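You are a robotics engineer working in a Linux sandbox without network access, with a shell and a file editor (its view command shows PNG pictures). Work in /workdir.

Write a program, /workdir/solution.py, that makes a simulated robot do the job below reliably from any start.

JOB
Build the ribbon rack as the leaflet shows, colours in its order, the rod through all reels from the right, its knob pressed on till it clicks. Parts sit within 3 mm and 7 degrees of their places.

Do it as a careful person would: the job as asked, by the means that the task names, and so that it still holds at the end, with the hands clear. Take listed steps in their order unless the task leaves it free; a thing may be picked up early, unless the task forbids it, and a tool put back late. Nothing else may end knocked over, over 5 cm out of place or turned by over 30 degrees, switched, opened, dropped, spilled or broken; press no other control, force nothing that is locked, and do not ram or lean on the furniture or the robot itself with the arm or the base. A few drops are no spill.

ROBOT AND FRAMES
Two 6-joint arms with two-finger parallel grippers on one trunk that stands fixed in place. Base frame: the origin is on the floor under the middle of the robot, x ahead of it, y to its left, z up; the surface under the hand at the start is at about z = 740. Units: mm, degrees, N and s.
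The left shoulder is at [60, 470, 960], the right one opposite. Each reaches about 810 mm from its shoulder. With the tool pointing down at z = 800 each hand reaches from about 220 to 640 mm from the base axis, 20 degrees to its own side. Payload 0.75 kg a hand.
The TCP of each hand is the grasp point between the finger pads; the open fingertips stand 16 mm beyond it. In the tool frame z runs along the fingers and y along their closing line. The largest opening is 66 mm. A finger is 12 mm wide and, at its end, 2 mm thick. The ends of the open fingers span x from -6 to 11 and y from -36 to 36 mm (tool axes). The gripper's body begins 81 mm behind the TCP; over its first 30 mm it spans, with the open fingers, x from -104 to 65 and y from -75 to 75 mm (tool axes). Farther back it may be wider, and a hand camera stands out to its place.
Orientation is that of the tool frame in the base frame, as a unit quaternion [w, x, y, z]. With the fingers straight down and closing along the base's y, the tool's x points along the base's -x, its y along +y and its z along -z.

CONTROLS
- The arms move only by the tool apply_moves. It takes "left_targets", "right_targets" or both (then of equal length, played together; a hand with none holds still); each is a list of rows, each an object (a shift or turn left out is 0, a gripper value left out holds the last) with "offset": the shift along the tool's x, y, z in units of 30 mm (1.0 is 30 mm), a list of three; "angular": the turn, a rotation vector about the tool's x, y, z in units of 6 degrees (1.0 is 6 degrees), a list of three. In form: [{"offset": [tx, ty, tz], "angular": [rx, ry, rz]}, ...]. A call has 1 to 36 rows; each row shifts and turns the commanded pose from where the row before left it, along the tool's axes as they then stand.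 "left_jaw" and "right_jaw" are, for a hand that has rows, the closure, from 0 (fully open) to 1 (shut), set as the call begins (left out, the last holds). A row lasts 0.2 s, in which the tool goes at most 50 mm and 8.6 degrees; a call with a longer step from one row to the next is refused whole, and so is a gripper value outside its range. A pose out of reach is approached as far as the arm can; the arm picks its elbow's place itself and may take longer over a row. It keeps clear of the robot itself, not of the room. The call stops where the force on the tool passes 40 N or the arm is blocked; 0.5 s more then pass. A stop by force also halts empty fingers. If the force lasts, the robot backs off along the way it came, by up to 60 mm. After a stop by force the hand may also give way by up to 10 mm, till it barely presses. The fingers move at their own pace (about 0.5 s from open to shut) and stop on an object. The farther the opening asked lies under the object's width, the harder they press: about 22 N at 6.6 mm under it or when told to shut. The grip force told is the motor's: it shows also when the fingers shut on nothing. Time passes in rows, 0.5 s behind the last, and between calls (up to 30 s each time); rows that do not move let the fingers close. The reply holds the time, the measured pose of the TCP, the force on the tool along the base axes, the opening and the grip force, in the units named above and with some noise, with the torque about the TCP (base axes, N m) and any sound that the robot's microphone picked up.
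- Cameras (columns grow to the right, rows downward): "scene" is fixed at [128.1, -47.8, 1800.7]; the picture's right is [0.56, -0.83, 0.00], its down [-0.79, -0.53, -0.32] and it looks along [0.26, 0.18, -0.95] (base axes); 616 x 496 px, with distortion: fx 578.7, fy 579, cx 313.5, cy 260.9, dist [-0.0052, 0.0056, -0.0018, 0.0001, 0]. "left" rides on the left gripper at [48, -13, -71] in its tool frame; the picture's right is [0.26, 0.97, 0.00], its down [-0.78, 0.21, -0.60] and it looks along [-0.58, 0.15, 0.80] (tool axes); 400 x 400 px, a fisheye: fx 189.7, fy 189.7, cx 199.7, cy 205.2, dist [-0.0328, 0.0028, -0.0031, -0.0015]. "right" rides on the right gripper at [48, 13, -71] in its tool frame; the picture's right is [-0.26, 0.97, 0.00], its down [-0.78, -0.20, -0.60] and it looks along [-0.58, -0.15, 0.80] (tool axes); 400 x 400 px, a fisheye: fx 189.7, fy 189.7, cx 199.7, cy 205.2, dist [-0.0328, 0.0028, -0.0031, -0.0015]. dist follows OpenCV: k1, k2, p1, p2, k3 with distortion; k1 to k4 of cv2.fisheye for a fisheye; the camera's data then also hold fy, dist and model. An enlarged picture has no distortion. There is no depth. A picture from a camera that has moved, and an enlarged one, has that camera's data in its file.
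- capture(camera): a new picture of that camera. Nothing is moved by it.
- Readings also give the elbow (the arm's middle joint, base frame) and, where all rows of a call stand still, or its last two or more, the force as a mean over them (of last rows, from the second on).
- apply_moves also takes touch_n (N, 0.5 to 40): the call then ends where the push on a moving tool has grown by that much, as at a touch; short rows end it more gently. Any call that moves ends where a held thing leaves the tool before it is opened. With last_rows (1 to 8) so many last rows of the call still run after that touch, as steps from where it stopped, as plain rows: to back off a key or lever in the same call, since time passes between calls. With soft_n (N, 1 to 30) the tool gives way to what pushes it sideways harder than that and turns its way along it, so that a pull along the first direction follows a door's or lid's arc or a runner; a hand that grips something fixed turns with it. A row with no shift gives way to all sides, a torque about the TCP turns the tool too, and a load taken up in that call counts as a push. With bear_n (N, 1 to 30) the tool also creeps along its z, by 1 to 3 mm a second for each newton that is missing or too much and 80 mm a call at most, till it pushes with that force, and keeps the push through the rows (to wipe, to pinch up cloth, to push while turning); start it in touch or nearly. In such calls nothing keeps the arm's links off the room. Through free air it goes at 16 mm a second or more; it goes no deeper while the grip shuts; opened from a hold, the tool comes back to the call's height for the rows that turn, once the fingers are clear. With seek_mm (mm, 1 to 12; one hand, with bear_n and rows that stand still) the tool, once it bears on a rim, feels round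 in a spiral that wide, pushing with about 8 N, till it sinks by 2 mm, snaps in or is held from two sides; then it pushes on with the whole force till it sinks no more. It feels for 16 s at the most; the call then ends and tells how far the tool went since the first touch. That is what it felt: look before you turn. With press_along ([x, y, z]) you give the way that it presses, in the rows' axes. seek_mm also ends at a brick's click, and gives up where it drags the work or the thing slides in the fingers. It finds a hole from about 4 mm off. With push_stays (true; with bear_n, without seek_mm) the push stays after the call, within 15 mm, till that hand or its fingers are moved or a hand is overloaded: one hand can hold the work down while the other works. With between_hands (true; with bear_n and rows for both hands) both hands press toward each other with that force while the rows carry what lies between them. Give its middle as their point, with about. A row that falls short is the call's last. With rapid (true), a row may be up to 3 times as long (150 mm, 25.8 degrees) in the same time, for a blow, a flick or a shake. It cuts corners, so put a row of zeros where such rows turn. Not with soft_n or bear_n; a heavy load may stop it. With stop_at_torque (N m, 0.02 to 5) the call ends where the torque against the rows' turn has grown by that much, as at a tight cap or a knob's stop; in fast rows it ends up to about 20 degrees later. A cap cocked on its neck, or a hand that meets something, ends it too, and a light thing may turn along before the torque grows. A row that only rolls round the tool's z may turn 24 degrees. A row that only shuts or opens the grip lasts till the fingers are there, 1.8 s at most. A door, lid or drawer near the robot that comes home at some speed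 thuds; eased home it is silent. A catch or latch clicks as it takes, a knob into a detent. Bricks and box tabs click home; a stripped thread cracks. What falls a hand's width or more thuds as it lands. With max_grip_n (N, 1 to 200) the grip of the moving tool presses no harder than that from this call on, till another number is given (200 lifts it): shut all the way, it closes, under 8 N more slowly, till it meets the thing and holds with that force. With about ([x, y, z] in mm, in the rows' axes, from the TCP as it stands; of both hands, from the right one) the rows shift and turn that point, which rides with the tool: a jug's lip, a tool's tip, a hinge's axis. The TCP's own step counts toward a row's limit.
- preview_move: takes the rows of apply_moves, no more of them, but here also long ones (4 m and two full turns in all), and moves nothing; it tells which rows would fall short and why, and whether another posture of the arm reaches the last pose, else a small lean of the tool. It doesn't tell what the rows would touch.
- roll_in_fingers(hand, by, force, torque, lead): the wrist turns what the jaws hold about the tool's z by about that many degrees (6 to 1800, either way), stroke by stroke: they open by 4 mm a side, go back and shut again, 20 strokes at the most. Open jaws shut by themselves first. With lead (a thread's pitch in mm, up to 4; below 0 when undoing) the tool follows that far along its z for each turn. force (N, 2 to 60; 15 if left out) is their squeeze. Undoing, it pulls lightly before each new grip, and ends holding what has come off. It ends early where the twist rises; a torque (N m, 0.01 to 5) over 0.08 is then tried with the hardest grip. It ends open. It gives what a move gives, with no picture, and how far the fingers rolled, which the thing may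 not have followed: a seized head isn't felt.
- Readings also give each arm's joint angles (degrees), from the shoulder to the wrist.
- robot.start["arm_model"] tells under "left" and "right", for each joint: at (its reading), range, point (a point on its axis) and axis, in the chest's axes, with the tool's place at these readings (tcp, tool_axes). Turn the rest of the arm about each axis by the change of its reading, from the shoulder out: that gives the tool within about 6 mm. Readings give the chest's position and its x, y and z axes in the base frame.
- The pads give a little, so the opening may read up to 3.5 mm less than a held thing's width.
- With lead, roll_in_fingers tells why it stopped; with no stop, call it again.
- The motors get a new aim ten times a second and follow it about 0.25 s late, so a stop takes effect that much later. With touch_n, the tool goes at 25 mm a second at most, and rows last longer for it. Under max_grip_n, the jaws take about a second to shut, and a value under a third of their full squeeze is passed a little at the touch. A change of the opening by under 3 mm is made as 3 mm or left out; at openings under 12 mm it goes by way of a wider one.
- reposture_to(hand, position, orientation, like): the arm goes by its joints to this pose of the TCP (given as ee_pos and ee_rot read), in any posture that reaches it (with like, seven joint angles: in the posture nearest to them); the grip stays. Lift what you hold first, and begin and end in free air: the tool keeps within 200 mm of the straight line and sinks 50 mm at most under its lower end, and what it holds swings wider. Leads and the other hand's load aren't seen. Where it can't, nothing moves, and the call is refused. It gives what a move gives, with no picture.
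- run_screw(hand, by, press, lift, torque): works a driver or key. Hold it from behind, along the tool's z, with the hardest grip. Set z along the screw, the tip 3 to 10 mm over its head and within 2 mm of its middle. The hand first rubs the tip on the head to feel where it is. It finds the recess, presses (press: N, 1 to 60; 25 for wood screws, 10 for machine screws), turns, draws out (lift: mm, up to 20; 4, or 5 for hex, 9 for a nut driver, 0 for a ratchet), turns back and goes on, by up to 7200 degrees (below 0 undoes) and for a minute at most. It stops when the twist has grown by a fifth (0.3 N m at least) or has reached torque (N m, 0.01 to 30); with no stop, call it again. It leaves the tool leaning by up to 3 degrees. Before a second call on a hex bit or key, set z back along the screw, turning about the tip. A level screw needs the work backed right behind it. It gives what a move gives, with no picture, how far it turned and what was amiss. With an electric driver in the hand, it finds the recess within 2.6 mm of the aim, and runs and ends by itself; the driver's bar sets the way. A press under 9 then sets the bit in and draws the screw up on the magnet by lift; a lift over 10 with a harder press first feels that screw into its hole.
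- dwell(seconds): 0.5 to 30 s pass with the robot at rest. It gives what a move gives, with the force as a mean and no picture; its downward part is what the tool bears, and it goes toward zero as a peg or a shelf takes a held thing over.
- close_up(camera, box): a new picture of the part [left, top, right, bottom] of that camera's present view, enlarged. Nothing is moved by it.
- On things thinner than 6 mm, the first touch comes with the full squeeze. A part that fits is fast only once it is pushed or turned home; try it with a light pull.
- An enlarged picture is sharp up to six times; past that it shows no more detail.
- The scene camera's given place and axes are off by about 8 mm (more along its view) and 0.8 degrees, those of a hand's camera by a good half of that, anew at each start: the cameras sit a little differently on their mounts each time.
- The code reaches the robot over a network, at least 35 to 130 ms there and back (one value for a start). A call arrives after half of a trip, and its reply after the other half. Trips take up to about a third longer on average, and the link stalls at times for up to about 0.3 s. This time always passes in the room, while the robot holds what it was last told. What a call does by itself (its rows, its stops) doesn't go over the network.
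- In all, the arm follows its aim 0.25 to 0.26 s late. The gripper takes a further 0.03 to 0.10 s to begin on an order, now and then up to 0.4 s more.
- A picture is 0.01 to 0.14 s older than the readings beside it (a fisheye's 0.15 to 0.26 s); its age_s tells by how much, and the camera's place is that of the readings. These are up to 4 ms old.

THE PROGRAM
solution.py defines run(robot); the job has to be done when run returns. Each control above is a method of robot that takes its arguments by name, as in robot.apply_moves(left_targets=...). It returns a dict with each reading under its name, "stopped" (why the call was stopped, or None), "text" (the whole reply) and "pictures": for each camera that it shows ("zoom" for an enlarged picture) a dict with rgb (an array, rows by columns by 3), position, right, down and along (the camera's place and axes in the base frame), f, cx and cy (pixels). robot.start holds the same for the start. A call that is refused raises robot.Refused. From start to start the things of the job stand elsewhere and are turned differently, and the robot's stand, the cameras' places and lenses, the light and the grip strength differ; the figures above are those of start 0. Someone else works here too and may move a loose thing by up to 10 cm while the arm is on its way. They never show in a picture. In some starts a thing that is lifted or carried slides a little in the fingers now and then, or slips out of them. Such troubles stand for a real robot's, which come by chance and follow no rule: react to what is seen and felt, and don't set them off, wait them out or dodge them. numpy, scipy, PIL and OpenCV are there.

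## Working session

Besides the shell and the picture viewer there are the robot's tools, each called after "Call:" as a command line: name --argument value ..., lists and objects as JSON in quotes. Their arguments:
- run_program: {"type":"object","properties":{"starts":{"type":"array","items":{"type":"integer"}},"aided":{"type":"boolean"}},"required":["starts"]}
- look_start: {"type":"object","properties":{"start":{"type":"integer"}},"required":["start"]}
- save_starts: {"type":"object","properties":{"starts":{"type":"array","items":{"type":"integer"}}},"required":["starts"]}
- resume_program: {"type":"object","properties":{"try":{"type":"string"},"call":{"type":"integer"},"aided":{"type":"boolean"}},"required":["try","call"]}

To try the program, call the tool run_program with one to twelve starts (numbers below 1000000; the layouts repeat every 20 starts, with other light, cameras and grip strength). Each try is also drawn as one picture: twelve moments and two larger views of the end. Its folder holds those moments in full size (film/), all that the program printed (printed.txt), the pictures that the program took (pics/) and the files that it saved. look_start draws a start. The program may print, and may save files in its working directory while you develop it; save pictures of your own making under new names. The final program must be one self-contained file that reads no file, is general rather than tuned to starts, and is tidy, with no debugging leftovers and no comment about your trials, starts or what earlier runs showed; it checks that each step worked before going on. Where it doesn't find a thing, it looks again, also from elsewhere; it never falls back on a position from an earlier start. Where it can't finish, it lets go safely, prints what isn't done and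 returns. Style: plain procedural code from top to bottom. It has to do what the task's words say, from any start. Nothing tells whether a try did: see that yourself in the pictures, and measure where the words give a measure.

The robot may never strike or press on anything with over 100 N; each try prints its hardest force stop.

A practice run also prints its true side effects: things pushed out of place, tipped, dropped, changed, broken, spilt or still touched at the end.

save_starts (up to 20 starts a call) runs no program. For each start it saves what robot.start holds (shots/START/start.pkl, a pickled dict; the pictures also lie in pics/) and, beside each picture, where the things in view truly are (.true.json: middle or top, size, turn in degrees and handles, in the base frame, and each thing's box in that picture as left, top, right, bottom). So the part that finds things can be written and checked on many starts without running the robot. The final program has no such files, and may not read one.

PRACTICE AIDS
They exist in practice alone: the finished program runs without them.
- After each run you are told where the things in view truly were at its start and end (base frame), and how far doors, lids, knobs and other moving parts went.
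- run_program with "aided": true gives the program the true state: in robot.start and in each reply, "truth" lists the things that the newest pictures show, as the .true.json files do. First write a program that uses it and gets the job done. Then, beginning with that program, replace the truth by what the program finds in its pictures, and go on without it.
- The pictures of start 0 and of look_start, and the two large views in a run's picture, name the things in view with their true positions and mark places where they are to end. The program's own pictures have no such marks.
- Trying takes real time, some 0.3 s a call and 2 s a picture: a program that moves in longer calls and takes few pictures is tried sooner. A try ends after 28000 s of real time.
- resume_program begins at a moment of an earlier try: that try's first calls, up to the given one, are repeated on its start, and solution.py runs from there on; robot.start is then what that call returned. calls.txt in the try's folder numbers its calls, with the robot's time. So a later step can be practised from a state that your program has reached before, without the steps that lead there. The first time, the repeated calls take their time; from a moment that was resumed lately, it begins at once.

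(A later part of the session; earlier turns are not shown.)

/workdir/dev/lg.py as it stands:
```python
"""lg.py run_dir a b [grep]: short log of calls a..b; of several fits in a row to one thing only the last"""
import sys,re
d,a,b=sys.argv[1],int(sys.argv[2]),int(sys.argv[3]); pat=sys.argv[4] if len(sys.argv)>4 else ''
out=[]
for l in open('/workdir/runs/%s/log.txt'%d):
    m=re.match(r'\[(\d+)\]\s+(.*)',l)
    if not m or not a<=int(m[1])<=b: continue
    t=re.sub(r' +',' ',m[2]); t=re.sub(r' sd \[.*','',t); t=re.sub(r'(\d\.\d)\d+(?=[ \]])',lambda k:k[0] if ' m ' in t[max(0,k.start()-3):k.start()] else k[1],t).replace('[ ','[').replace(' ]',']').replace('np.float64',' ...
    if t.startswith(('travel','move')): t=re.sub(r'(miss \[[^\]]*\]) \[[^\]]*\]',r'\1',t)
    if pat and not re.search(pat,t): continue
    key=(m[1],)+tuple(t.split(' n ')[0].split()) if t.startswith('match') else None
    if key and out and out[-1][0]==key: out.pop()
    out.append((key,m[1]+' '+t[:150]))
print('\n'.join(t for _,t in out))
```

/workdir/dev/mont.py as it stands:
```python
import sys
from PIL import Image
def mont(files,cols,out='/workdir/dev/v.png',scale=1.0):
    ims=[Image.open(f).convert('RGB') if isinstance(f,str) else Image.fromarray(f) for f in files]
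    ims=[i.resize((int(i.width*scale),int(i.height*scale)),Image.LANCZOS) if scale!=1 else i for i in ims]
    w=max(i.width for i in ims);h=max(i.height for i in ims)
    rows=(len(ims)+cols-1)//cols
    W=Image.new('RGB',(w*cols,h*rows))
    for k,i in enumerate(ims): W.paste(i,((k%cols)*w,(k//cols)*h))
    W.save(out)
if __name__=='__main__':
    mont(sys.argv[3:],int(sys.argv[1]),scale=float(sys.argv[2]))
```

```bash
cd /workdir/dev; cat src/steps.py
```

```text
# ---------------------------------------------------------------- putting the parts in

def in_rack(w, hand, T):
    """The tool pose at which the part in a hand has the pose T in the rack."""
    return carrying(w, hand, where(w, "base") @ T)


def take(w, name, goals, limits=(1.5, 1.2, 1.5)):
    """Lifts a part with the grip that suits it best where it lies and in one of its poses in the rack.
    A part that lies awkwardly is turned first. Returns the hand."""
    hand, grips = fitting_grips(w, name)
    misfit = min(np.linalg.norm(six(w["value"][name] @ grip) * np.repeat([1, 40], 3)) for grip in grips)
    if held(w, hand) == name and misfit < 20:
        return hand
    for _ in range(4):
        if w["parent"][name] not in SIDE:
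            ready(w, hand)
            others, options = standing(w, (name,)), []
            for k, grip in enumerate(grips):
                taking, twin = easiest(hand, name, where(w, name), grip, others)
                placing = max(min(ease(hand, T, span(name, grip)[1], others), 8 + leeway(hand, T))
                              for T in where(w, "base") @ np.array(goals) @ grip)
                if taking > (-10 if w["parent"][name] else 2):
                    options.append((min(taking, placing) - 0.05 * k, grip, twin))
            if options:
                _, grip, twin = max(options, key=lambda option: option[0])
                anchor(w, hand)
                grasp(w, hand, name, grip, limits, twin)
                move(w, hand, [raised(where(w, hand), 30)], 40)
                check_grip(w, hand)
                return hand
        shift_part(w, name)
    raise Trouble("the %s hand cannot get at the %s" % (hand, name))


def rolled(w, hand, seat, approach):
    """The seat of the round part in a hand, rolled so that the hand comes from above, as far as it
    has room there and where it approaches from."""
    def worth(T):
        _, back, down = (T @ inv(w["value"][held(w, hand)]))[:3, 2] * [1, 1, -1]
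        room = min(leeway(hand, in_rack(w, hand, U)) for U in (T, shift(*approach) @ T))
        return min(room, 15) - 20 * abs(np.arctan2(back, down))

    return max((seat @ turn(EX, a) for a in range(-180, 180, 4)), key=worth)


def see_work(w, hand, corners, names=(), camera=None):
    """Looks at a part of the rack, and at how the part in the hand stands to it."""
    check_grip(w, hand)
    name, camera = held(w, hand), camera or hand
    view = expect(w, camera, apply(where(w, "base"), corners), ["base"], 0.06)
    see_held(w, camera, view, name)
    for other in names:
        observe(w, camera, view, other)


def line_up(w, hand, T, point, limits, degrees=1.2):
    """Brings a point of the part in a hand to where it is when the part has the pose T in the rack."""
    in_tool = apply(w["value"][held(w, hand)], point)
    return settle(w, hand, in_rack(w, hand, T), where(w, "base"), limits, in_tool, degrees)


def check_seat(w, hand, name, spread, corners):
    """Looks at a part that was let go, and returns how it stands to its seat."""
    jostle(w, "base")
    hang(w, name, "base", w["value"][name], spread)
    expect(w, hand, apply(where(w, "base"), corners), ["base", name])
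    return inv(SEAT[name]) @ w["value"][name]


def seat_plate(w, name):
    """Sets an end or a divider in its slot: the front corner goes in first and finds the slot's end.
    It is aimed a little short, since a soft arm that meets the rim slides outwards."""
    seat = SEAT[name]
    half, lean = (46, 4) if kind_of(name) == "end" else (30, 6)
    corner, foot = -half * EY, np.array([-half * EY, half * EY])
    region = box_corners(seat[0, 3] + np.array([-45, 45]), (-58, 50), (0, 75))

    def leaning(back, depth, degrees=lean):
        return seat @ shift(0, back - half, BASE_TOP - SLOT_FLOOR - depth) @ turn(EX, degrees) @ shift(y=half)

    hand = take(w, name, [leaning(0, 8, 2)], (2, 1, 2))
    travel(w, hand, in_rack(w, hand, leaning(5, -30)))
    for push, short in ((1.5, 0.3), (3.5, 0.8), (5.5, 1.3), (2.5, 0.3)):
        aside = shift(-short * SIDE[hand])
        see_work(w, hand, region)
        move(w, hand, [in_rack(w, hand, aside @ leaning(5, -6))], 40)
        see_work(w, hand, region)
        line_up(w, hand, aside @ leaning(5, -5), corner, (0.6, 1.5, 3))
        way = [in_rack(w, hand, T) for T in (
            aside @ leaning(5, 5), leaning(-push, 5.5), leaning(0.5 - push, 8, 0), leaning(0.75 - push / 2, 11.5, 0))]
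        move(w, hand, way, 20)
        if miss(w, hand, way[-1], PINCH)[0][2] > -2:
            break
        jostle(w, "base")
        loosen(w, name, 3 * slip_of(w, name))
        see_work(w, hand, region)
        if apply(between(w, "base", name), foot)[:, 2].max() < SLOT_FLOOR + 4.5:
            break
        move(w, hand, [raised(where(w, hand), 25)], 40)
    else:
        raise Trouble("the %s does not go into its slot" % name)
    release(w, hand)
    beside = where(w, "base") @ shift(20 * SIDE[hand], 0, 45) @ between(w, "base", hand)
    move(w, hand, [raised(where(w, hand), 40), drawn_in(hand, beside)])
    w["value"][name] = seat
    off = check_seat(w, hand, name, spread_of([0.3, 0.7, 2], [3, 1.5, 0.4]), region)
    if apply(off, foot)[:, 2].max() > 2.5:
        raise Trouble("the %s is not down in its slot" % name)


def seat_reel(w, name):
    """Lowers a reel, held across its width, between its two plates."""
    seat, x = SEAT[name], SEAT[name][0, 3]
    plates = [n for n in SEAT if kind_of(n) in ("end", "divider") and abs(SEAT[n][0, 3] - x) < 20]
    region = box_corners((x - 45, x + 45), (-58, 58), (0, 110))
    hand = take(w, name, [seat @ turn(EX, a) for a in range(-20, 21, 10)], (1.5, 1, 1.5))
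    seat = rolled(w, hand, seat, (0, 0, 85))
    travel(w, hand, in_rack(w, hand, raised(seat, 85)))
    for _ in range(4):
        see_work(w, hand, region, plates)
        move(w, hand, [in_rack(w, hand, raised(seat, 70))], 40)
        see_work(w, hand, region, plates)
        faces = [apply(w["value"][n], [body_of(n)["half"][0] * np.sign(x - SEAT[n][0, 3]), 0, 73])[0] for n in plates]
        midway = shift(np.mean(faces) - x) @ seat
        line_up(w, hand, raised(midway, 69), -29 * seat[2, :3], (0.6, 2, 4))
        move(w, hand, [in_rack(w, hand, raised(midway, 50))], 25)
        see_work(w, hand, region)
        if between(w, "base", name)[2, 3] < REEL_Z + 55:
            break
        move(w, hand, [raised(where(w, hand), 22)], 40)
    else:
        raise Trouble("the %s does not go between its plates" % name)
    move(w, hand, [in_rack(w, hand, raised(seat, 25))], 30)
    move(w, hand, [in_rack(w, hand, raised(seat, -0.5))], 30)
    release(w, hand)
    move(w, hand, [where(w, hand) @ shift(z=-15), lifted(hand, where(w, hand) @ shift(z=-15), 45)])
    w["value"][name] = SEAT[name]
    off = check_seat(w, hand, name, spread_of([1, 1.5, 2], [0.01, 1.5, 1.5]), region)
    if np.any(np.array([abs(off[0, 3]), abs(off[1, 3]), off[2, 3]]) > (4, 3, 3)):
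        raise Trouble("the %s does not sit on its ribs" % name)


def rattle(w):
    """Allows for the rack having been touched: the ends lean in their slots, and the base slides."""
    jostle(w, "base")
    for name in ("end 0", "end 1"):
        loosen(w, name, spread_of([0.2, 0.2, 0.1], [0.05, 2, 0.1]))


ROD_TIP = -ROD_LENGTH * EX


def rod_tip(w):
    return apply(between(w, "base", "rod"), ROD_TIP)


def threaded(w):
    """Whether the rod is in the rack or through it."""
    x, y, z = apply(between(w, "base", "rod"), np.outer([1, 0.5, 0], ROD_TIP)).T
    return -125 < x[0] < 92 and x[2] - x[0] > 0.9 * ROD_LENGTH and np.hypot(y - ROD_Y, z - ROD_Z).min() < 14


def hold_rod(w):
    """Takes hold of the head of the rod, which is in the rack."""
    if held(w, "right") != "rod":
        ready(w, "right")
        grip = GRIPS["rod"][0]
        grasp(w, "right", "rod", grip, twin=easiest("right", "rod", where(w, "rod"), grip, standing(w, ("rod",)))[1])


def leave_rod(w):
    """Lets go of the rod, which then lies straight in its holes."""
    release(w, "right")
    hang(w, "rod", "base", shift(w["value"]["rod"][0, 3], ROD_Y, ROD_Z), spread_of([1.5, 0.6, 0.6], [0.01, 0.3, 0.3]))
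    move(w, "right", [where(w, "right") @ shift(z=-30)])


def pull_rod(w):
    """Draws the rod straight out of the rack."""
    hold_rod(w)
    move(w, "right", [carrying(w, "right", where(w, "rod") @ shift(112 - rod_tip(w)[0]))], 25)
    jostle(w, "base", 6, 2)


def draw_rod(w, mm):
    """Moves the rod, which is in the rack, to the right."""
    base = where(w, "base")
    settle(w, "right", pose(mm * base[:3, 0]) @ where(w, "right"), base, (0.5, 3, 3), degrees=3, tries=5)


def thread_rod(w, name):
    """Holds the rod by its head and feeds it through the rack from the right, a bay at a time."""
    hand = "right"
    if threaded(w):
        pull_rod(w)
    take(w, name, [SEAT[name] @ turn(EX, a) for a in (0, 15, -15)])
    seat = rolled(w, hand, SEAT[name], (215, 0, 10))

    def tip_at(x, dy=0.0, dz=0.0):
        return shift(x + ROD_LENGTH - seat[0, 3], dy, dz) @ seat

    def see_tip():
        rattle(w)
        see_work(w, hand, box_corners((0, rod_tip(w)[0] + 150), (-58, 58), (0, 84)), ["end 1"], "left")

    def feed(x, dy, dz):
        move(w, hand, [in_rack(w, hand, tip_at(x, dy, dz))], 20)
        see_tip()
        return rod_tip(w)[0] < x + 6

    travel(w, hand, in_rack(w, hand, tip_at(115, 0, 10)))
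    base = where(w, "base")
    mouth, entering = apply(base, (95, ROD_Y, ROD_Z)), gripper(in_rack(w, hand, tip_at(65)), 42)
    watch(w, "left", mouth, base[:3, :3] @ [-0.3, -0.1, -1], entering)
    see_tip()
    move(w, hand, [in_rack(w, hand, tip_at(93))], 30)
    see_tip()
    watch(w, "left", mouth, base[:3, :3] @ [-0.3, 1, -0.5], entering)
    for dy, dz in ((0, 0), (0, -2), (0, 2.5), (2.5, -1), (-2.5, -1), (0, -4)):
        see_tip()
        line_up(w, hand, tip_at(91, dy, dz), ROD_TIP, (3, 1, 1), 0.8)
        if feed(72, dy, dz) and feed(57, 0, min(dz, 0) - 0.5):
            break
        move(w, hand, [in_rack(w, hand, tip_at(93))], 30)
    else:
        raise Trouble("the rod does not find the first hole")
    watch(w, "left", apply(base, (-95, ROD_Y, ROD_Z)), base[:3, :3] @ [0.3, 1, -0.7])
    expect(w, "left", corners_of(w, "base"), ["base"])
    drift = np.zeros(2)
    for x in (31, 0, -31, -62, -100):
        for aside in ((0, 0.5), (0, 2.5), (2, 1), (-2, 1), (0, -2)):
            move(w, hand, [in_rack(w, hand, tip_at(x, *(aside - drift)))], 20)
            jostle(w, "base", 3, 1)
            expect(w, "left", corners_of(w, "base"), ["base"])
            if rod_tip(w)[0] < x + 7:
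                drift += 0.7 * ((between(w, "base", name) - seat)[1:3, 3] - aside)
                break
            move(w, hand, [in_rack(w, hand, tip_at(rod_tip(w)[0] + 10))], 20)
        else:
            raise Trouble("the rod does not get through")
    for _ in range(4):
        rattle(w)
        check_grip(w, hand)
        loosen(w, name, spread_of([2.5, 0.4, 0.4], 0.2))
        region = apply(where(w, "base"), box_corners((-110, -30), (-58, 58), (0, 84)))
        seen = look(w, "left", region, ["base", "end 0", name])
        short = (between(w, "base", name) - seat)[0, 3] if seen[-1] else 4
        if short < 1.5:
            return
        draw_rod(w, -0.5 - short)
    raise Trouble("the rod is not home")


STIFFNESS = np.array([1.35, 4.3, 4.1, 1.15, 2.1, 0.2])
MOST_LEAD = np.radians(7.1)


def squeeze(w, pushes, bias):
    """One step of pressing: each hand is kept at a pose and leads it by as much as its force takes.
    Tells whether the arms could press harder."""
    aims, spare = {}, True
    for hand, (goal, force) in pushes.items():
        q = reading_for(w, hand, goal)
        T, points, axes = chain(hand, q)
        lead = np.radians(np.cross(axes, apply(T, PINCH) - points) @ force / 1000 / STIFFNESS)
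        bias[hand] = bias[hand] + 0.5 * (q - w["joints"][hand])
        share = min(1, MOST_LEAD / np.abs(lead + bias[hand] + q - w["joints"][hand]).max())
        aims[hand] = [q + lead_of(hand, q)[0] + share * lead + bias[hand]] * 3
        spare = spare and share > 0.85
    try:
        command(w, aims)
    except Trouble:
        return False
    return spare


def press_knob(w, name):
    """Sets the knob on the rod's tip and presses it home against the right hand, which holds the rod's head."""
    hand = "left"
    region = box_corners((-130, -30), (-58, 58), (0, 84))
    if w["parent"][name] == "base":
        return
    if held(w, "right") == "rod" and between(w, "base", name)[0, 3] > 80:
        leave_rod(w)
    take(w, name, [SEAT[name] @ R for R in ROLLS])
    hold_rod(w)
    seat = rolled(w, hand, SEAT[name], (-35, 0, 15))
    travel(w, hand, in_rack(w, hand, shift(-35, 0, 15) @ seat))
    for x in (-26, -19):
        see_work(w, hand, region, ["end 0", "rod"])
        move(w, hand, [in_rack(w, hand, shift(x) @ seat)], 30)
    see_work(w, hand, region, ["end 0", "rod"])
    line_up(w, hand, shift(-19) @ seat, 10 * EX, (2.5, 0.9, 0.9))
    move(w, hand, [in_rack(w, hand, shift(-2) @ seat)], 15)
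    rattle(w)
    see_work(w, hand, region, ["end 0"])
    axis, holding = where(w, "base")[:3, 0], where(w, "right")
    bias, w["clicked"] = {h: np.zeros(6) for h in SIDE}, False
    for force in range(2, 29, 2):
        along = between(w, "base", name)[0, 3] - seat[0, 3]
        pushes = {hand: (in_rack(w, hand, shift(along) @ seat), force * axis), "right": (holding, -force * axis)}
        if not squeeze(w, pushes, bias) or w["clicked"]:
            break
    if w["clicked"]:
        hang(w, name, "base", SEAT[name], spread_of(1, 1))
    relax(w, SIDE)
    if held(w, hand):
        raise Trouble("the knob does not click home")
    set_jaw(w, hand, SPANS[name][1])
    move(w, hand, [where(w, hand) @ shift(z=-30)])


def offsets_along_rod(w):
    """Looks how far the knob and each of the reels are to the right of their places."""
    jostle(w, "base", 2, 0.7)
    rattle(w)
    for name in REELS:
        hang(w, name, "base", SEAT[name], spread_of([2, 0.7, 0.7], [0.01, 1.5, 1.5]))
    hang(w, "knob", "base", raised(SEAT["knob"], -0.5), spread_of([3, 0.4, 0.4], [0.01, 0.5, 0.5]))
    region = apply(where(w, "base"), box_corners((-110, 100), (-58, 58), (0, 84)))
    if not all(look(w, "left", region, ["base", "end 0", "knob", "end 1"] + REELS)[:3]):
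        raise Trouble("the camera does not show the knob on the rack")
    return np.clip([(between(w, "base", name) - SEAT[name])[0, 3] for name in ["knob"] + REELS], -4.5, 3.5)


def centre_rod(w):
    """The rod drags the reels and tips the plates. It is run to the left stop, where all lie the same
    way, and then drawn back to the middle."""
    hold_rod(w)
    base = where(w, "base")
    watch(w, "left", apply(base, (-30, ROD_Y, ROD_Z)), base[:3, :3] @ [0.1, 1, -1.5])
    for _ in range(3):
        draw_rod(w, min(-0.6, -2.8 - offsets_along_rod(w)[0]))
        for _ in range(4):
            offsets = offsets_along_rod(w)
            if abs(offsets.mean()) < 0.7:
                break
            draw_rod(w, -0.9 * offsets.mean())
        if np.abs(offsets).max() < 2.5:
            break
    leave_rod(w)
    if abs(offsets_along_rod(w).mean()) > 1.6:
        raise Trouble("the rod does not rest in the middle")


def lay_bar(w, name):
    """Lays the guide bar in the notches of the two ends."""
    hand = "right"
    region = box_corners((-100, 100), (-58, 20), (0, 100))
    seats = [SEAT[name] @ F for F in FLIPS]

    def see_bar():
        for camera in ("right", "left"):
            see_work(w, hand, region, ["end 0", "end 1"], camera)

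    take(w, name, seats, (3, 1.2, 1.5))
    seat = max(seats, key=lambda T: room_at(hand, in_rack(w, hand, T)))
    travel(w, hand, in_rack(w, hand, raised(seat, 35)))
    base, laying = where(w, "base"), gripper(in_rack(w, hand, seat), 25)
    watch(w, "left", apply(base, (-70, NOTCH_Y, 75)), base[:3, :3] @ [0.2, 1, -0.6], laying, (170, 200))
    for _ in range(4):
        see_bar()
        move(w, hand, [in_rack(w, hand, raised(seat, 18))], 30)
        see_bar()
        line_up(w, hand, raised(seat, 18), np.zeros(3), (0.8, 0.7, 3), 0.8)
        move(w, hand, [in_rack(w, hand, raised(seat, 2))], 20)
        see_bar()
        if apply(between(w, "base", name), [80 * EX, -80 * EX])[:, 2].max() < seat[2, 3] + 7:
            break
        move(w, hand, [raised(where(w, hand), 25)], 40)
    else:
        raise Trouble("the bar does not go into its notches")
    line_up(w, hand, shift(-0.5, 0, 0.5) @ seat, np.zeros(3), (0.6, 3, 1.5), 3)
    release(w, hand)
    move(w, hand, [lifted(hand, where(w, hand), 50)])
    w["value"][name] = seat
    off = check_seat(w, "left", name, spread_of([2, 1, 2], [1, 1, 0.5]), region)
    if abs(off[0, 3] + 0.4) > 2 or apply(off, [80 * EX, -80 * EX])[:, 2].max() > 3:
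        raise Trouble("the bar does not lie in its place")
```

```bash
cd /workdir/dev; cat ../runs/034_start231/printed.txt | head -30; python3 lg.py 034_start231 285 335 | cut -c1-220 | head -150
```

```text
[329] Trouble while threading the rod: the rod does not find the first hole
[381] Trouble while threading the rod: the rod does not find the first hole
[443] Trouble while pressing the knob on: the knob is not where it was
[532] The rack is built.
calls 532 cpu 126 rss 349
285 travel left at [240.4 -131.1 932.] miss [0.4 0.1 0.3] room 63 w 66.0 9.8s
286 match left base n 188 m 0.64 odd 1.3 chg [1.5 -0.1 0.4 0.2 -0.1 -0.2]
286 match left rod n 204 m 0.78 odd 1.6 chg [0.6 -0.6 -0.4 -0.0 0.0 -0.1]
286 match left end 1 n 220 m 0.64 odd 2.2 chg [-0.3 0.1 0.4 -0.0 -0.1 0.1]
286 WORK rod [214.0 0.5 9.7 -28.2 0.0 -0.2]
287 move right at [236.6 -371.8 803.] miss [1.6 0.8 -0.2] F [-1.1, 0.0, 1.6] w 22.2
288 match left base n 204 m 0.65 odd 0.7 chg [0.0 -0.3 0.2 0.1 0.1 -0.0]
288 match left rod n 206 m 0.76 odd 1.7 chg [0.8 0.2 0.1 0.0 -0.2 -0.5]
288 match left end 1 n 219 m 0.67 odd 0.8 chg [-0.2 0.1 0.1 -0. 0.0 0.1]
288 WORK rod [194.7 -0.3 0.2 -28.3 -0.6 -0.7]
289 travel left at [258.8 -143.9 902.3] miss [-0.7 -1.6 3.2] room 52 w 66.0 2.2s
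290 match left base n 210 m 0.64 odd 7.2 chg [-1.3 -1.2 -1.3 0.1 0.0 0.0]
290 match left rod n 208 m 0.77 odd 7.0 chg [-0.4 0.9 -2.2 -0.0 0.0 -0.5]
290 match left end 1 n 217 m 0.66 odd 1.3 chg [-0.1 -0.1 -0.3 0.0 -0.0 0.0]
290 WORK rod [194.8 0.7 -0.8 -28.2 -0.9 -1.4]
291 settle right True 1 from [-4.3 -4.5 4.9] [0.2 1.2 1.2] to [-0.2 -0.3 0.9] [-0.0 0.1 0.0]
292 move right at [243.6 -355.6 802.7] miss [2.9 4.8 0.6] F [-4.3, -8.0, 1.9] w 22.2
293 match left base n 176 m 0.63 odd 6.8 chg [0.4 1.6 0.5 -0.1 -0.1 0.0]
293 match left rod n 175 m 0.77 odd 20.7 chg [1.8 -0.7 3.1 0.0 0.3 -0.2]
293 match left end 1 n 266 m 0.66 odd 23.7 chg [0.8 0.2 0.6 -0.0 -7.9 0.0]
293 WORK rod [178.3 -1.6 1.1 -28. -0.0 -0.5]
294 move right at [238.5 -369.4 801.9] miss [0.6 -0.2 0.2] F [0.3, 0.6, -0.2] w 22.2
295 match left base n 219 m 0.54 odd 1.1 chg [-0.0 -0.0 0.2 -0. -0.0 -0.1]
295 match left rod n 205 m 0.77 odd 1.5 chg [0.2 0. 0.4 0.0 -0.1 -0.5]
295 match left end 1 n 218 m 0.63 odd 16.6 chg [0.0 0.2 0.3 0.0 7.8 0.]
295 WORK rod [192.7 -0.1 -0.3 -28.2 -0.1 -0.5]
297 settle right True 2 from [-2.3 -1.3 -0.7] [0.2 0.2 0.4] to [-1.8 0.1 0.1] [0.2 0.4 -0.3]
298 move right at [245.1 -354.9 798.5] miss [2.6 4.7 1.5] F [-5.8, -6.7, 1.3] w 22.2
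299 match left base n 192 m 0.56 odd 3.9 chg [-1.9 -0.3 -0.0 -0.0 -0.0 0.0]
299 match left rod n 181 m 0.78 odd 3.6 chg [0.5 -0.3 -0.7 -0.0 0.8 -0.1]
299 match left end 1 n 256 m 0.63 odd 16.9 chg [0.1 0.1 0.5 -0.0 -7.5 0.1]
299 WORK rod [179.3 -1.1 -4.4 -28.3 0.2 -0.6]
300 move right at [240.5 -366.4 802.8] miss [-0.0 -0.8 0.0] F [2.2, 0.7, -3.9] w 22.2
301 match left base n 216 m 0.55 odd 0.2 chg [-0.2 0.0 0.0 0.0 -0.0 -0.1]
301 match left rod n 205 m 0.78 odd 1.3 chg [0.0 0.3 0.3 0.0 -0.2 -0.4]
301 match left end 1 n 218 m 0.62 odd 13.8 chg [-0.0 -0.1 0.0 0.0 7.3 -0.0]
301 WORK rod [191.9 1.0 0.0 -28.1 -0.3 -0.2]
306 settle right True 5 from [-1.4 -1.5 3.7] [0.1 0.4 0.1] to [-0.0 0.5 -0.3] [0.1 -0.0 0.0]
307 move right at [244.6 -352.5 803.5] miss [3.6 5.0 1.6] F [-5.0, -8.2, 2.9] w 22.2
308 match left base n 191 m 0.58 odd 0.6 chg [-0.6 -0.0 0.0 -0.0 -0.0 0.1]
308 match left rod n 180 m 0.81 odd 1.7 chg [0.2 0.2 0.8 -0.0 0.6 -0.4]
308 match left end 1 n 261 m 0.59 odd 17.8 chg [0.2 0.2 0.3 -0.0 -8.0 -0.0]
308 WORK rod [178.4 -1.2 1.1 -28.0 0. -0.7]
309 move right at [240.2 -365.6 802.3] miss [0.0 -0.3 0.1] F [0.3, -0.4, -1.5] w 22.2
310 match left base n 220 m 0.55 odd 0.2 chg [0.1 -0.0 0.0 0.0 -0.0 -0.0]
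310 match left rod n 203 m 0.78 odd 0.8 chg [0.3 0.3 -0.3 -0. -0.0 -0.1]
310 match left end 1 n 218 m 0.63 odd 16.5 chg [-0.1 -0.2 0. 0.0 8.0 -0.0]
310 WORK rod [192.5 0.4 -0.6 -28.1 -0.3 -0.3]
313 settle right True 3 from [-2.0 1.2 0.9] [0.1 0.4 0.2] to [-0.9 0.0 -0.4] [-0.1 0.1 -0.1]
314 move right at [247.9 -353. 799.5] miss [3.0 5.5 2.2] F [-4.5, -7.2, 1.1] w 22.2
315 match left base n 190 m 0.57 odd 0.6 chg [-0.7 -0.0 0.0 -0.0 -0.0 0.0]
315 match left rod n 177 m 0.82 odd 5.6 chg [0.3 -0.2 -0.3 -0.0 0.7 -0.3]
315 match left end 1 n 253 m 0.58 odd 15.9 chg [0.1 -0.0 0.1 0.0 -7.9 -0.]
315 WORK rod [178.9 1.5 -3.6 -28.0 0.2 -0.5]
316 move right at [239.3 -364.3 803.] miss [1.5 -0.3 0.1] F [1.1, 0.2, -3.7] w 22.2
317 match left base n 220 m 0.55 odd 0.1 chg [-0.0 0.0 0.0 0.0 -0. -0.0]
317 match left rod n 203 m 0.79 odd 1.0 chg [-0.1 0.2 0.5 -0. 0.3 -0.0]
317 match left end 1 n 218 m 0.63 odd 15.7 chg [-0.1 -0.2 -0.0 0. 7.9 0.0]
317 WORK rod [192.7 -0.9 0.1 -28.1 0.1 -0.3]
320 settle right True 3 from [-2.2 -2.7 -1.2] [0.1 -0.0 0.3] to [-1.4 -0. 0.6] [0.5 0.0 -0.5]
321 move right at [244.2 -349. 800.7] miss [2.7 4.6 1.2] F [-4.0, -7.6, 1.7] w 22.2
322 match left base n 198 m 0.56 odd 0.7 chg [-0.8 -0.1 -0.0 -0.0 -0.0 -0.0]
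322 match left rod n 179 m 0.79 odd 3.3 chg [1.0 -0.6 -0.1 -0.0 0.4 -0.3]
322 match left end 1 n 269 m 0.59 odd 15.7 chg [0.0 0. 0.1 0.0 -7.9 -0.1]
322 WORK rod [178.6 -3.3 -2.2 -28.0 0.0 -0.0]
323 move right at [240.3 -363.1 803.4] miss [0.8 0.1 -0.3] F [1.7, 0.4, -3.2] w 22.2
324 match left base n 191 m 0.62 odd 1.3 chg [-0.8 -0.0 0.1 0.1 0.0 -0.0]
324 match left rod n 205 m 0.80 odd 6.8 chg [-0.9 0.2 -0.4 -0.0 -0.1 -0.5]
324 match left end 1 n 218 m 0.62 odd 15.9 chg [-0.0 -0.4 -0.0 0. 7.7 -0.0]
324 WORK rod [192.8 0.0 -0.0 -28.1 -0.5 -0.0]
326 settle right True 2 from [-2.3 0.1 -2.2] [0.1 0.5 -0.0] to [-1.7 -0.3 0.1] [0.4 0.6 -0.0]
327 move right at [245.8 -349.4 797.4] miss [3.5 5.7 1.8] F [-4.7, -7.5, 1.5] w 22.2
328 match left base n 204 m 0.59 odd 0.1 chg [-0.0 0.0 -0.0 0.0 0.0 -0.0]
328 match left rod n 179 m 0.78 odd 1.5 chg [0.1 -0.1 0.6 -0.0 0.8 0.1]
328 match left end 1 n 267 m 0.58 odd 15.7 chg [-0.0 0.2 0.0 0.0 -7.8 0.1]
328 WORK rod [178.3 -0.6 -5.3 -28.2 0.3 -0.1]
329 move right at [240.1 -362.4 802.7] miss [0.3 -0.0 0.1] F [2.0, 0.0, -2.7] w 22.2
329 PRINT Trouble while threading the rod: the rod does not find the first hole
329 REGROUP False
332 move right at [260.1 -373.2 846.6] miss [1.3 0.0 0.1] F [-0.2, 0.2, -3.2] w 22.2
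332 STEP threading the rod
333 travel right at [231.8 -382.8 812.4] miss [-0.6 0.4 0.5] room 61 w 22.2 2.9s
334 travel left at [241. -124.8 930.3] miss [0.5 -0.1 2.1] room 69 w 66.0 2.1s
335 match left base n 197 m 0.59 odd 2.7 chg [-1.8 -0.7 -0.2 0.0 0.1 -0.]
335 match left rod n 207 m 0.76 odd 5.0 chg [-0.3 -0.3 -1.8 -0.0 -0.0 -0.3]
335 match left end 1 n 219 m 0.62 odd 16.2 chg [0.0 -0.3 -0.1 0.0 7.8 -0.0]
335 WORK rod [215.1 0.4 8.6 -27.9 -0.1 0.0]
```

```bash
cd /workdir/dev; cat src/main.py src/debug.py; cat lg.py
```

```text
# ---------------------------------------------------------------- the job

def back_off(w, hand):
    """Frees a hand from whatever it was doing when a step failed."""
    anchor(w, hand)
    check_grip(w, hand)
    name = held(w, hand)
    if name == "base":
        release(w, hand, where(w, name))
        lost(w, name)
    elif name == "rod" and threaded(w):
        if rod_tip(w)[0] > -88:
            pull_rod(w)
        else:
            leave_rod(w)
    elif name == "knob" and np.linalg.norm((between(w, "base", name) - SEAT[name])[:3, 3]) < 20:
        move(w, hand, [carrying(w, hand, where(w, name) @ shift(-22))], 20)
    if where(w, hand)[2, 3] < TABLE + 140:
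        goal = drawn_in(hand, above(where(w, hand), 50))
        move(w, hand, [goal if room_at(hand, goal) > 0 else lifted(hand, where(w, hand), 50)], 40,
             None if held(w, hand) else opening(w, hand) + 10)


def regroup(w, afresh):
    """Backs both hands off and finds what is lost. To begin afresh, what they hold is put down and looked at anew.
    A base that is still empty may be put right again."""
    for hand in SIDE:
        back_off(w, hand)
    for hand, name in ((hand, held(w, hand)) for hand in SIDE):
        if name and afresh:
            lay_aside(w, hand)
            lost(w, name)
    while w["lost"]:
        name = min(w["lost"], key=lambda name: name in SEAT)
        find(w, name)
        w["lost"].remove(name)
    if "table" in w and "base" not in w["parent"].values():
        lay_base(w)


STEPS = [("finding the parts", survey),
         ("laying the base", lay_base),
         *[("setting in the " + name, seat_plate, name) for name in ("end 1", "end 0")],
         *[("setting in the divider %d" % k, seat_plate, "divider %d" % k) for k in range(4)],
         *[("setting in the " + name, seat_reel, name) for name in REELS],
         ("threading the rod", thread_rod, "rod"),
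         ("pressing the knob on", press_knob, "knob"),
         ("centring the rod", centre_rod),
         ("laying the bar", lay_bar, "bar"),
         ("taking the hands away", stand_clear)]


def carry_out(w, what, step, *names):
    """Does a step, and begins it again after a trouble. Tells whether it got done."""
    for attempt in range(12):
        try:
            if attempt or not w["aim"]:
                regroup(w, afresh=attempt % 4 == 3)
            step(w, *names)
            return True
        except (Trouble, w["robot"].Refused) as trouble:
            print("Trouble while %s: %s" % (what, trouble))
            if w["vain searches"] > 2:
                break
    return False


def run(robot):
    w, steps = new_world(robot), list(STEPS)
    while steps and carry_out(w, *steps[0]):
        steps.pop(0)
    if not steps:
        print("The rack is built.")
        return
    for hand in SIDE:
        for action in (back_off, lay_aside, park):
            try:
                action(w, hand)
            except (Trouble, robot.Refused) as trouble:
                print("Trouble while letting go:", trouble)
    print("Not done: " + ", ".join(step[0] for step in steps) + ".")


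# ======== DEV ONLY
import pickle, time as _time
from PIL import Image as _Image
np.set_printoptions(precision=2,suppress=True,linewidth=200)
_LOG=open('log.txt','w'); _N=[0]; _CALLS=[]; _SHOT={}; _QUIET=[0]
def dbg(*a):
    print('[%d]'%_N[0],*a,file=_LOG,flush=True)
class _Wrap:
    def __init__(s,r): s._r=r; s.start=r.start; s.Refused=r.Refused
    def __getattr__(s,n):
        def f(**k):
            try: r=getattr(s._r,n)(**k)
            except s.Refused as e:
                dbg('REFUSED',n,e); _CALLS.append((n,k,str(e))); raise
            _N[0]+=1
            _CALLS.append((n,k,{a:({c:{x:y for x,y in p.items() if x!='rgb'} for c,p in b.items()} if a=='pictures' else b) for a,b in r.items()}))
            if r.get('stopped'): dbg('STOPPED',r['stopped'])
            extra=[] if 'truth' in r and not 'heard' in r['text'] else [l[:200] for l in r['text'].split('\n') if 'click' in l or not l.startswith(('time','left','right','chest','stopped')) and 'of its own' not in l and l!='taken']
            if extra: dbg('TEXT',extra)
            return r
        return f
def _draw(w,camera,view,name,fit,shape=None):
    key=id(view)
    if key not in _SHOT:
        _SHOT.clear()
        _SHOT[key]=(view,'ov_%04d_%s.jpg'%(_N[0],camera[0]),cv2.resize(view['rgb'],None,fx=1.5,fy=1.5,interpolation=cv2.INTER_CUBIC),[])
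    _,fn,im,names=_SHOT[key]
    shape=shape or (finger_shape(opening(w,name)) if name in SIDE else shape_of(name))
    col=[(0,255,0),(0,255,255),(255,255,0),(255,0,255)][len(names)%4]; names.append(name)
    pts=visible_edges(view,shape,fit['pose'],screens(w,camera,name))[0]
    for u in project(view,apply(fit['pose'],pts)) if len(pts) else []:
        cv2.circle(im,(int(((u[0]+.5)*1.5-.5)*16),int(((u[1]+.5)*1.5-.5)*16)),11,col,-1,cv2.LINE_AA,4)
    cv2.putText(im,'%d %s %.2f'%(_N[0],name,fit['match']),(4,14*len(names)),0,.45,col,1,cv2.LINE_AA)
    _Image.fromarray(im).save(fn,quality=88)
_match=match
def match(w,camera,view,name,*a,**k):
    t=_time.time()
    fit=_match(w,camera,view,name,*a,**k)
    if fit is None: dbg('  match',camera,name,None)
    else:
        dbg('  match',camera,name,'n',fit['count'],'m %.2f odd %.1f'%(fit['match'],fit['odd']),'chg',fit['change']*[1,1,1,57.3,57.3,57.3],'sd',np.sqrt(np.diag(np.linalg.inv(np.linalg.inv(fit['spread'])+fit['info'])))*[1,1,1,57.3,57.3,57.3],'%.1fs'%(_time.time()-t))
        if not _QUIET[0]:
            _draw(w,camera,view,name,fit,*a[:1])
    return fit
_best_pose=best_pose; _observe=observe
def best_pose(*a,**k):
    _QUIET[0]=1
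    try: return _best_pose(*a,**k)
    finally: _QUIET[0]=0
def observe(*a,**k):
    _QUIET[0]=0
    return _observe(*a,**k)
_likely=likely_poses
def likely_poses(*a):
    t=_time.time(); r=_likely(*a); dbg('  likely',len(a[4]),len(a[5]),[(round(float(s),2),T[:3,3].round().tolist(),round(yaw_of(T))) for s,T in sorted(r,key=lambda o:-o[0])[:3]],'%.1fs'%(_time.time()-t)); return r
_find=find
def find(w,name,*a,**k):
    dbg('FIND',name); r=_find(w,name,*a,**k); T=where(w,name); dbg('FOUND',name,T[:3,3].round(1),'yaw %.1f'%yaw_of(T),'up',T[2,:3]); return r
_settle=settle
def settle(w,hand,goal,frame,limits,point=PINCH,*a,**k):
    n=_N[0]; o0=miss(w,hand,goal,point); R=frame[:3,:3].T
    ok=_settle(w,hand,goal,frame,limits,point,*a,**k); o=miss(w,hand,goal,point)
    dbg('  settle',hand,ok,_N[0]-n,'from',R@o0[0],R@np.degrees(o0[1]),'to',R@o[0],R@np.degrees(o[1]))
    return ok
_travel=travel
def travel(w,hand,goal,*a,**k):
    t=_time.time(); _travel(w,hand,goal,*a,**k); o=miss(w,hand,goal,PINCH)
    dbg('  travel',hand,'at',where(w,hand)[:3,3].round(1),'miss',o[0],np.degrees(o[1]),'room %.0f'%room_at(hand,goal),'w',opening(w,hand),'%.1fs'%(_time.time()-t))
_set_jaw=set_jaw
def set_jaw(w,hand,width):
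    _set_jaw(w,hand,width); dbg('  jaw',hand,width,opening(w,hand),w['reply'][hand+'_grip_force'])
_DEG=np.array([1,1,1,57.3,57.3,57.3])
_see_work=see_work
def see_work(w,hand,*a,**k):
    _see_work(w,hand,*a,**k); n=held(w,hand); dbg('  WORK',n,six(inv(SEAT[n])@between(w,'base',n))*_DEG)
_check_seat=check_seat
def check_seat(w,hand,name,*a,**k):
    r=_check_seat(w,hand,name,*a,**k); dbg('  SEAT',name,six(r)*_DEG); return r
_move=move
def move(w,hand,goals,*a,**k):
    _move(w,hand,goals,*a,**k); o=miss(w,hand,goals[-1],PINCH)
    dbg('  move',hand,'at',where(w,hand)[:3,3].round(1),'miss',o[0],np.degrees(o[1]),'F',w['reply'][hand+'_force'],'w',opening(w,hand))
_squeeze=squeeze
def squeeze(w,pushes,bias):
    r=_squeeze(w,pushes,bias); dbg('  press %.0f'%np.linalg.norm(pushes['left'][1]),r,'knob',(between(w,'base','knob')-SEAT['knob'])[:3,3],'rod',(between(w,'base','rod')-SEAT['rod'])[:3,3],w['reply']['left_mean force'],w['reply']['right_mean force']); return r
_centre_rod=centre_rod
def centre_rod(w):
    _centre_rod(w); dbg('  CENTRED',{n:round(float((between(w,'base',n)-SEAT[n])[0,3]),1) for n in list(SEAT)[:13]})
def save_world(w):
    pickle.dump({k:v for k,v in w.items() if k not in ('robot','reply')},open('w_%d.pkl'%_N[0],'wb'))
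def load_world(robot):
    """resume: /workdir/dev/resume.txt lists run folders; the one whose saved time fits is taken"""
    import glob
    best=None
    for line in open('/workdir/dev/resume.txt').read().split('\n'):
        if line.strip():
            run,n=line.split(); w=pickle.load(open('/workdir/runs/%s/w_%s.pkl'%(run,n),'rb'))
            d=sum(np.linalg.norm(w['read'][h][:3,3]-robot.start[h+'_ee_pos']) for h in SIDE)
            if best is None or d<best[0]: best=(d,w,int(n),run)
    d,w,n,run=best; _N[0]=n; w['robot']=robot; take_reply(w,robot.start); dbg('RESUMED',run,n,d)
    return w
_print=print
def print(*a,**k):
    if 'file' in k: return _print(*a,**k)
    dbg('PRINT',*a); _print('[%d]'%_N[0],*[str(x)[:130] for x in a])
def _stepwrap(d,f):
    def g(w,*a):
        dbg('STEP',d); w['todo']=d; save_world(w); return f(w,*a)
    return g
STEPS[:]=[(d,_stepwrap(d,globals()[f.__name__]),*a) for d,f,*a in STEPS]
_regroup=regroup
def regroup(w,afresh):
    dbg('REGROUP',afresh); save_world(w); _regroup(w,afresh)
_easiest=easiest
def easiest(hand,name,T,grip,others):
    return _easiest(hand,name,T,grip,others)
_grasp=grasp
def grasp(w,hand,name,grip,limits=(1.5,1.2,1.5),twin=np.eye(4)):
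    T=where(w,name)@twin@grip
    dbg('GRASP',hand,name,'ease %.1f'%ease(hand,T,span(name,grip)[1],standing(w,(name,))),'z',T[:3,2],'y',T[:3,1]); _grasp(w,hand,name,grip,limits,twin)
_plan_shift=plan_shift
def plan_shift(w,name,*a):
    t=_time.time(); r=_plan_shift(w,name,*a)
    if r is None: dbg('SHIFT none','%.1fs'%(_time.time()-t)); return r
    dbg('SHIFT',name,r[0],'to',r[3][:3,3],'up',r[3][2,:3],'tool z',(r[3]@r[1])[:3,2],'%.1fs'%(_time.time()-t)); return r
_plan_drag=plan_drag
def plan_drag(w,name,*a):
    t=_time.time(); r=_plan_drag(w,name,*a); dbg('DRAG',name,r[0],r[1][:3,3],'tool z',r[1][:3,2],'way',r[2][-1],len(r[2]),'%.1fs'%(_time.time()-t)); return r
_choose_site=choose_site
def choose_site(w):
    r=_choose_site(w); T=where(w,'base'); dbg('SITE',(r[:2,3],yaw_of(r)),'now',T[:2,3],yaw_of(T)); return r
import os as _os, json as _json
_CFG=_json.load(open('/workdir/dev/inject.json')) if _os.path.exists('/workdir/dev/inject.json') else {}
_RNG=[None]; _DROPS={}; _INTRAVEL=[0]; _ROBOT=[None]
_travel2=travel
def travel(w,hand,goal,*a,**k):
    _INTRAVEL[0]=1
    try: return _travel2(w,hand,goal,*a,**k)
    finally: _INTRAVEL[0]=0
_follow=follow
def follow(w,hand,poses,width=None):
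    n=held(w,hand)
    if _INTRAVEL[0] and n in SEAT and _DROPS.get(n,0)<_CFG.get('most',1) and _RNG[0].random()<_CFG.get(kind_of(n),0):
        _DROPS[n]=_DROPS.get(n,0)+1; k=int(_RNG[0].integers(1,min(len(poses),_CFG.get('rows',14))+1))
        dbg('INJECT',n,'row',k,'of',len(poses)); _print('[%d] INJECT'%_N[0],n)
        _follow(w,hand,poses[:k]); _follow(w,hand,poses[k-1:k+2],min(66,opening(w,hand)+20)); _set_jaw(w,hand,0); anchor(w,hand)
        raise Trouble('injected drop')
    return _follow(w,hand,poses,width)
def _truth(kind=None):
    r=_ROBOT[0]
    return r.capture(camera='scene').get('truth') if 'truth' in r.start else None
_NAMES={'end':'rack end','divider':'rack divider','rod':'reel rod','knob':'rod knob','bar':'guide bar','base':'ribbon rack base'}
def _true_of(w,name,tr):
    key=_NAMES.get(kind_of(name)) or (RIBBONS[int(name[-1])]+' satin reel' if name in REELS else name)
    c=middle_of(w,name); ts=sorted((t for t in tr if key in t['name']),key=lambda t:np.linalg.norm(t['centre']-c))
    return (np.round(c-ts[0]['centre'],1),ts[0]['centre'],ts[0]['yaw'],ts[0]['tilt']) if ts else None
_find2=find
def find(w,name):
    again=name in w['value'] and name in SEAT
    try: return _find2(w,name)
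    finally:
        if again and 'truth' in _ROBOT[0].start: dbg('  TRUE',name,_true_of(w,name,_ROBOT[0]._r_capture()))
def _judge(tr):
    b=[t for t in tr if t['name']=='ribbon rack base'][0]; B=inv(shift(*b['centre'][:2],TABLE)@turn(EZ,b['yaw']))
    P={n:[apply(B,t['centre']) for t in tr if k in t['name']] for n in SEAT for k in [_NAMES.get(kind_of(n)) or RIBBONS[int(n[-1])]+' satin']}
    out={}
    for n in SEAT:
        goal=apply(SEAT[n],body_of(n)['centre']); out[n]=min((p-goal for p in P[n]),key=np.linalg.norm,default=np.full(3,99.))
    worst=max(out,key=lambda n:np.linalg.norm(out[n]))
    dbg('JUDGE',{n:v.round(1).tolist() for n,v in out.items()})
    _print('worst',worst,out[worst].round(1),'x:',' '.join('%.1f'%out[n][0] for n in SEAT))
_run=run
def run(robot):
    r=_Wrap(robot); _ROBOT[0]=r; r._r_capture=lambda: r.capture(camera='scene')['truth']
    dbg('CWD',_os.getcwd(),robot.start['left_ee_pos'])
    def _same(k):
        ts=_json.load(open('/workdir/shots/%d/pics/000_scene.true.json'%k))['things']
        return sum(t['name']==u['name'] and np.linalg.norm(np.subtract(t['centre'],u['centre']))<2 for t in ts for u in robot.start['truth'])>2
    if 'truth' not in robot.start or (_CFG.get('only') and not any(_same(k) for k in _CFG['only'])): _CFG.clear()
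    _RNG[0]=np.random.default_rng([int(abs(x)*10) for x in robot.start['left_ee_pos']]+[int(robot.start['pictures']['scene']['rgb'].sum()),_CFG.get('seed',0)])
    try:
        _run(r)
        if 'truth' in robot.start: _judge(r._r_capture())
    except Exception:
        import traceback; dbg(traceback.format_exc()); _print('CRASH',traceback.format_exc()[-300:])
    finally:
        import resource; u=resource.getrusage(resource.RUSAGE_SELF)
        dbg('END'); _print('calls',_N[0],'cpu %.0f rss %.0f'%(u.ru_utime+u.ru_stime,u.ru_maxrss/1024)); pickle.dump(dict(start=robot.start,calls=_CALLS),open('calls.pkl','wb'))
"""lg.py run_dir a b [grep]: short log of calls a..b; of several fits in a row to one thing only the last"""
import sys,re
d,a,b=sys.argv[1],int(sys.argv[2]),int(sys.argv[3]); pat=sys.argv[4] if len(sys.argv)>4 else ''
out=[]
for l in open('/workdir/runs/%s/log.txt'%d):
    m=re.match(r'\[(\d+)\]\s+(.*)',l)
    if not m or not a<=int(m[1])<=b: continue
    t=re.sub(r' +',' ',m[2]); t=re.sub(r' sd \[.*','',t); t=re.sub(r'(\d\.\d)\d+(?=[ \]])',lambda k:k[0] if ' m ' in t[max(0,k.start()-3):k.start()] else k[1],t).replace('[ ','[').replace(' ]',']').replace('np.float64','').replace('array','')
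    if t.startswith(('travel','move')): t=re.sub(r'(miss \[[^\]]*\]) \[[^\]]*\]',r'\1',t)
    if pat and not re.search(pat,t): continue
    key=(m[1],)+tuple(t.split(' n ')[0].split()) if t.startswith('match') else None
    if key and out and out[-1][0]==key: out.pop()
    out.append((key,m[1]+' '+t[:150]))
print('\n'.join(t for _,t in out))
```

```bash
cd /workdir/dev; python3 lg.py 034_start231 335 400 'WORK|PRINT|STEP|settle|end 1' | cut -c1-200 | tail -60; ls ../runs/034_start231 | grep -E 'ov_0(29|30|38|39)'; cd ../runs/034_start231; python3 /workdir/dev/mont.py 3 0.9 ov_0290_l.jpg ov_0293_l.jpg ov_0299_l.jpg ov_0308_l.jpg ov_0315_l.jpg ov_0328_l.jpg
```

```text
335 match left end 1 n 219 m 0.62 odd 16.2 chg [0.0 -0.3 -0.1 0.0 7.8 -0.0]
335 WORK rod [215.1 0.4 8.6 -27.9 -0.1 0.0]
337 match left end 1 n 220 m 0.65 odd 0.8 chg [-0.1 0.2 0.1 -0.0 0.0 0.1]
337 WORK rod [194.4 0.4 1.1 -28.0 -0.3 -0.0]
339 match left end 1 n 218 m 0.63 odd 0.2 chg [-0.1 0.0 -0.0 0.0 0.1 0.0]
339 WORK rod [194.4 1.1 0.7 -27.9 -0.1 -0.0]
341 settle right True 2 from [-3.9 -1.1 -0.3] [-0.0 0.1 -0.0] to [-1.5 -0.3 -0.] [-0. 0.0 -0.2]
343 match left end 1 n 251 m 0.57 odd 18.3 chg [0.1 0.2 0.3 -0.0 -8.1 0.0]
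343 WORK rod [178.6 -0.3 -1.4 -28.1 0.2 -0.2]
345 match left end 1 n 218 m 0.61 odd 15.8 chg [-0.0 -0.2 -0.0 0.0 7.9 -0.0]
345 WORK rod [192.7 0.9 -0.2 -28.0 -0.2 0.1]
349 settle right True 4 from [-2.2 -0.4 -1.1] [0.0 0.2 -0.1] to [-1.0 0.8 -0.0] [0.4 0. -0.5]
351 match left end 1 n 283 m 0.58 odd 15.8 chg [-0.0 0.1 0.1 -0.0 -7.8 0.]
351 WORK rod [179.2 0.4 -3.5 -27.8 -0.2 0.3]
353 match left end 1 n 218 m 0.64 odd 15.7 chg [0.0 -0.3 -0.0 -0.0 7.8 -0.0]
353 WORK rod [192.0 -0.8 -0.8 -28.2 -0.1 -0.0]
356 settle right True 3 from [-1.5 0.9 3.9] [0.2 0.1 -0.0] to [-0.2 -0.3 -0.4] [-0.6 -0.2 -0.3]
358 match left end 1 n 271 m 0.55 odd 15.8 chg [-0.0 0.1 0.0 0.0 -7.9 0.0]
358 WORK rod [177.8 -0.3 0.2 -28.1 0.4 -0.2]
360 match left end 1 n 218 m 0.64 odd 15.9 chg [-0.0 -0.2 -0.0 -0.0 7.9 -0.]
360 WORK rod [192.3 -0.0 -0.8 -28.2 -0.1 0.1]
364 settle right True 4 from [-1.8 2.9 0.0] [0.2 0.0 -0.1] to [-1.7 -0.4 0.0] [0.0 0.0 -0.0]
366 match left end 1 n 248 m 0.54 odd 16.6 chg [0.1 0.2 -0.0 -0.0 -8.0 -0.0]
366 WORK rod [178.3 0.8 -2.7 -28.2 0.1 -0.0]
368 match left end 1 n 249 m 0.65 odd 16.4 chg [-0.0 -0.2 -0.0 0. 8.0 0.0]
368 WORK rod [191.4 -0.3 -0.2 -28.1 0.2 -0.1]
372 settle right True 4 from [-0.9 -2.8 -1.4] [0.1 -0.2 0.2] to [-0.7 0.3 0.1] [0.5 -0.1 -0.5]
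374 match left end 1 n 271 m 0.54 odd 16.1 chg [-0.2 0.1 0.0 -0.0 -7.9 0.0]
374 WORK rod [177.7 -2.3 -1.9 -27.9 0.2 0.2]
376 match left end 1 n 237 m 0.65 odd 16.7 chg [-0.0 -0.3 -0.1 0.0 8.0 -0.0]
376 WORK rod [192.3 -0.9 -0.1 -27.9 -0.0 0.1]
378 settle right True 2 from [-1.8 1.5 -3.9] [-0.0 -0.0 -0.1] to [-1.8 0.3 -0.5] [0.4 0.0 -0.3]
380 match left end 1 n 249 m 0.53 odd 16.2 chg [0.0 0.1 -0.1 -0.0 -8.0 -0.]
380 WORK rod [178.6 -1.1 -5.9 -28.1 0.5 0.1]
381 PRINT Trouble while threading the rod: the rod does not find the first hole
384 STEP threading the rod
387 match left end 1 n 252 m 0.56 odd 18.1 chg [-0.5 -0.1 -0.4 0.0 7.8 0.2]
387 WORK rod [210.4 -0.8 11.4 -23.9 -0.2 0.5]
389 match left end 1 n 253 m 0.55 odd 3.5 chg [-0.5 -0.1 -0.3 0.0 0.2 0.1]
389 WORK rod [193.0 -0.5 0.1 -23.9 0.4 1.3]
391 match left end 1 n 254 m 0.55 odd 2.2 chg [-0.4 -0.0 -0.3 0.0 0.2 0.2]
391 WORK rod [192.4 -0.1 -0.5 -23.8 0.4 1.3]
392 settle right True 1 from [-2.0 4.0 -1.6] [-0.1 -0.6 -1.2] to [-0.1 -0.6 0.8] [0.1 0.0 0.1]
394 match left end 1 n 243 m 0.61 odd 14.4 chg [-0.2 0.3 0.0 -0.0 -7.3 0.0]
394 WORK rod [175.5 -0.8 -0.5 -23.9 0.2 -0.1]
396 match left end 1 n 244 m 0.60 odd 1.8 chg [-0.2 0.5 -0.0 0.0 -0.9 0.2]
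396 WORK rod [174.2 -0.4 -2.3 -24.1 1.1 0.6]
398 match left end 1 n 251 m 0.56 odd 18.3 chg [-0.2 -0.1 -0.1 0.0 8.3 0.1]
398 WORK rod [190.7 -0.6 0.1 -23.9 0.2 0.1]
399 settle right True 1 from [-0.2 0.8 -2.9] [-0.0 -0.2 -0.0] to [-1.8 0.4 -0.6] [0.3 0.1 0.0]
ov_0290_l.jpg
ov_0293_l.jpg
ov_0295_l.jpg
ov_0299_l.jpg
ov_0301_l.jpg
ov_0308_l.jpg
ov_0380_l.jpg
ov_0387_l.jpg
ov_0389_l.jpg
ov_0391_l.jpg
ov_0394_l.jpg
ov_0396_l.jpg
ov_0398_l.jpg
```

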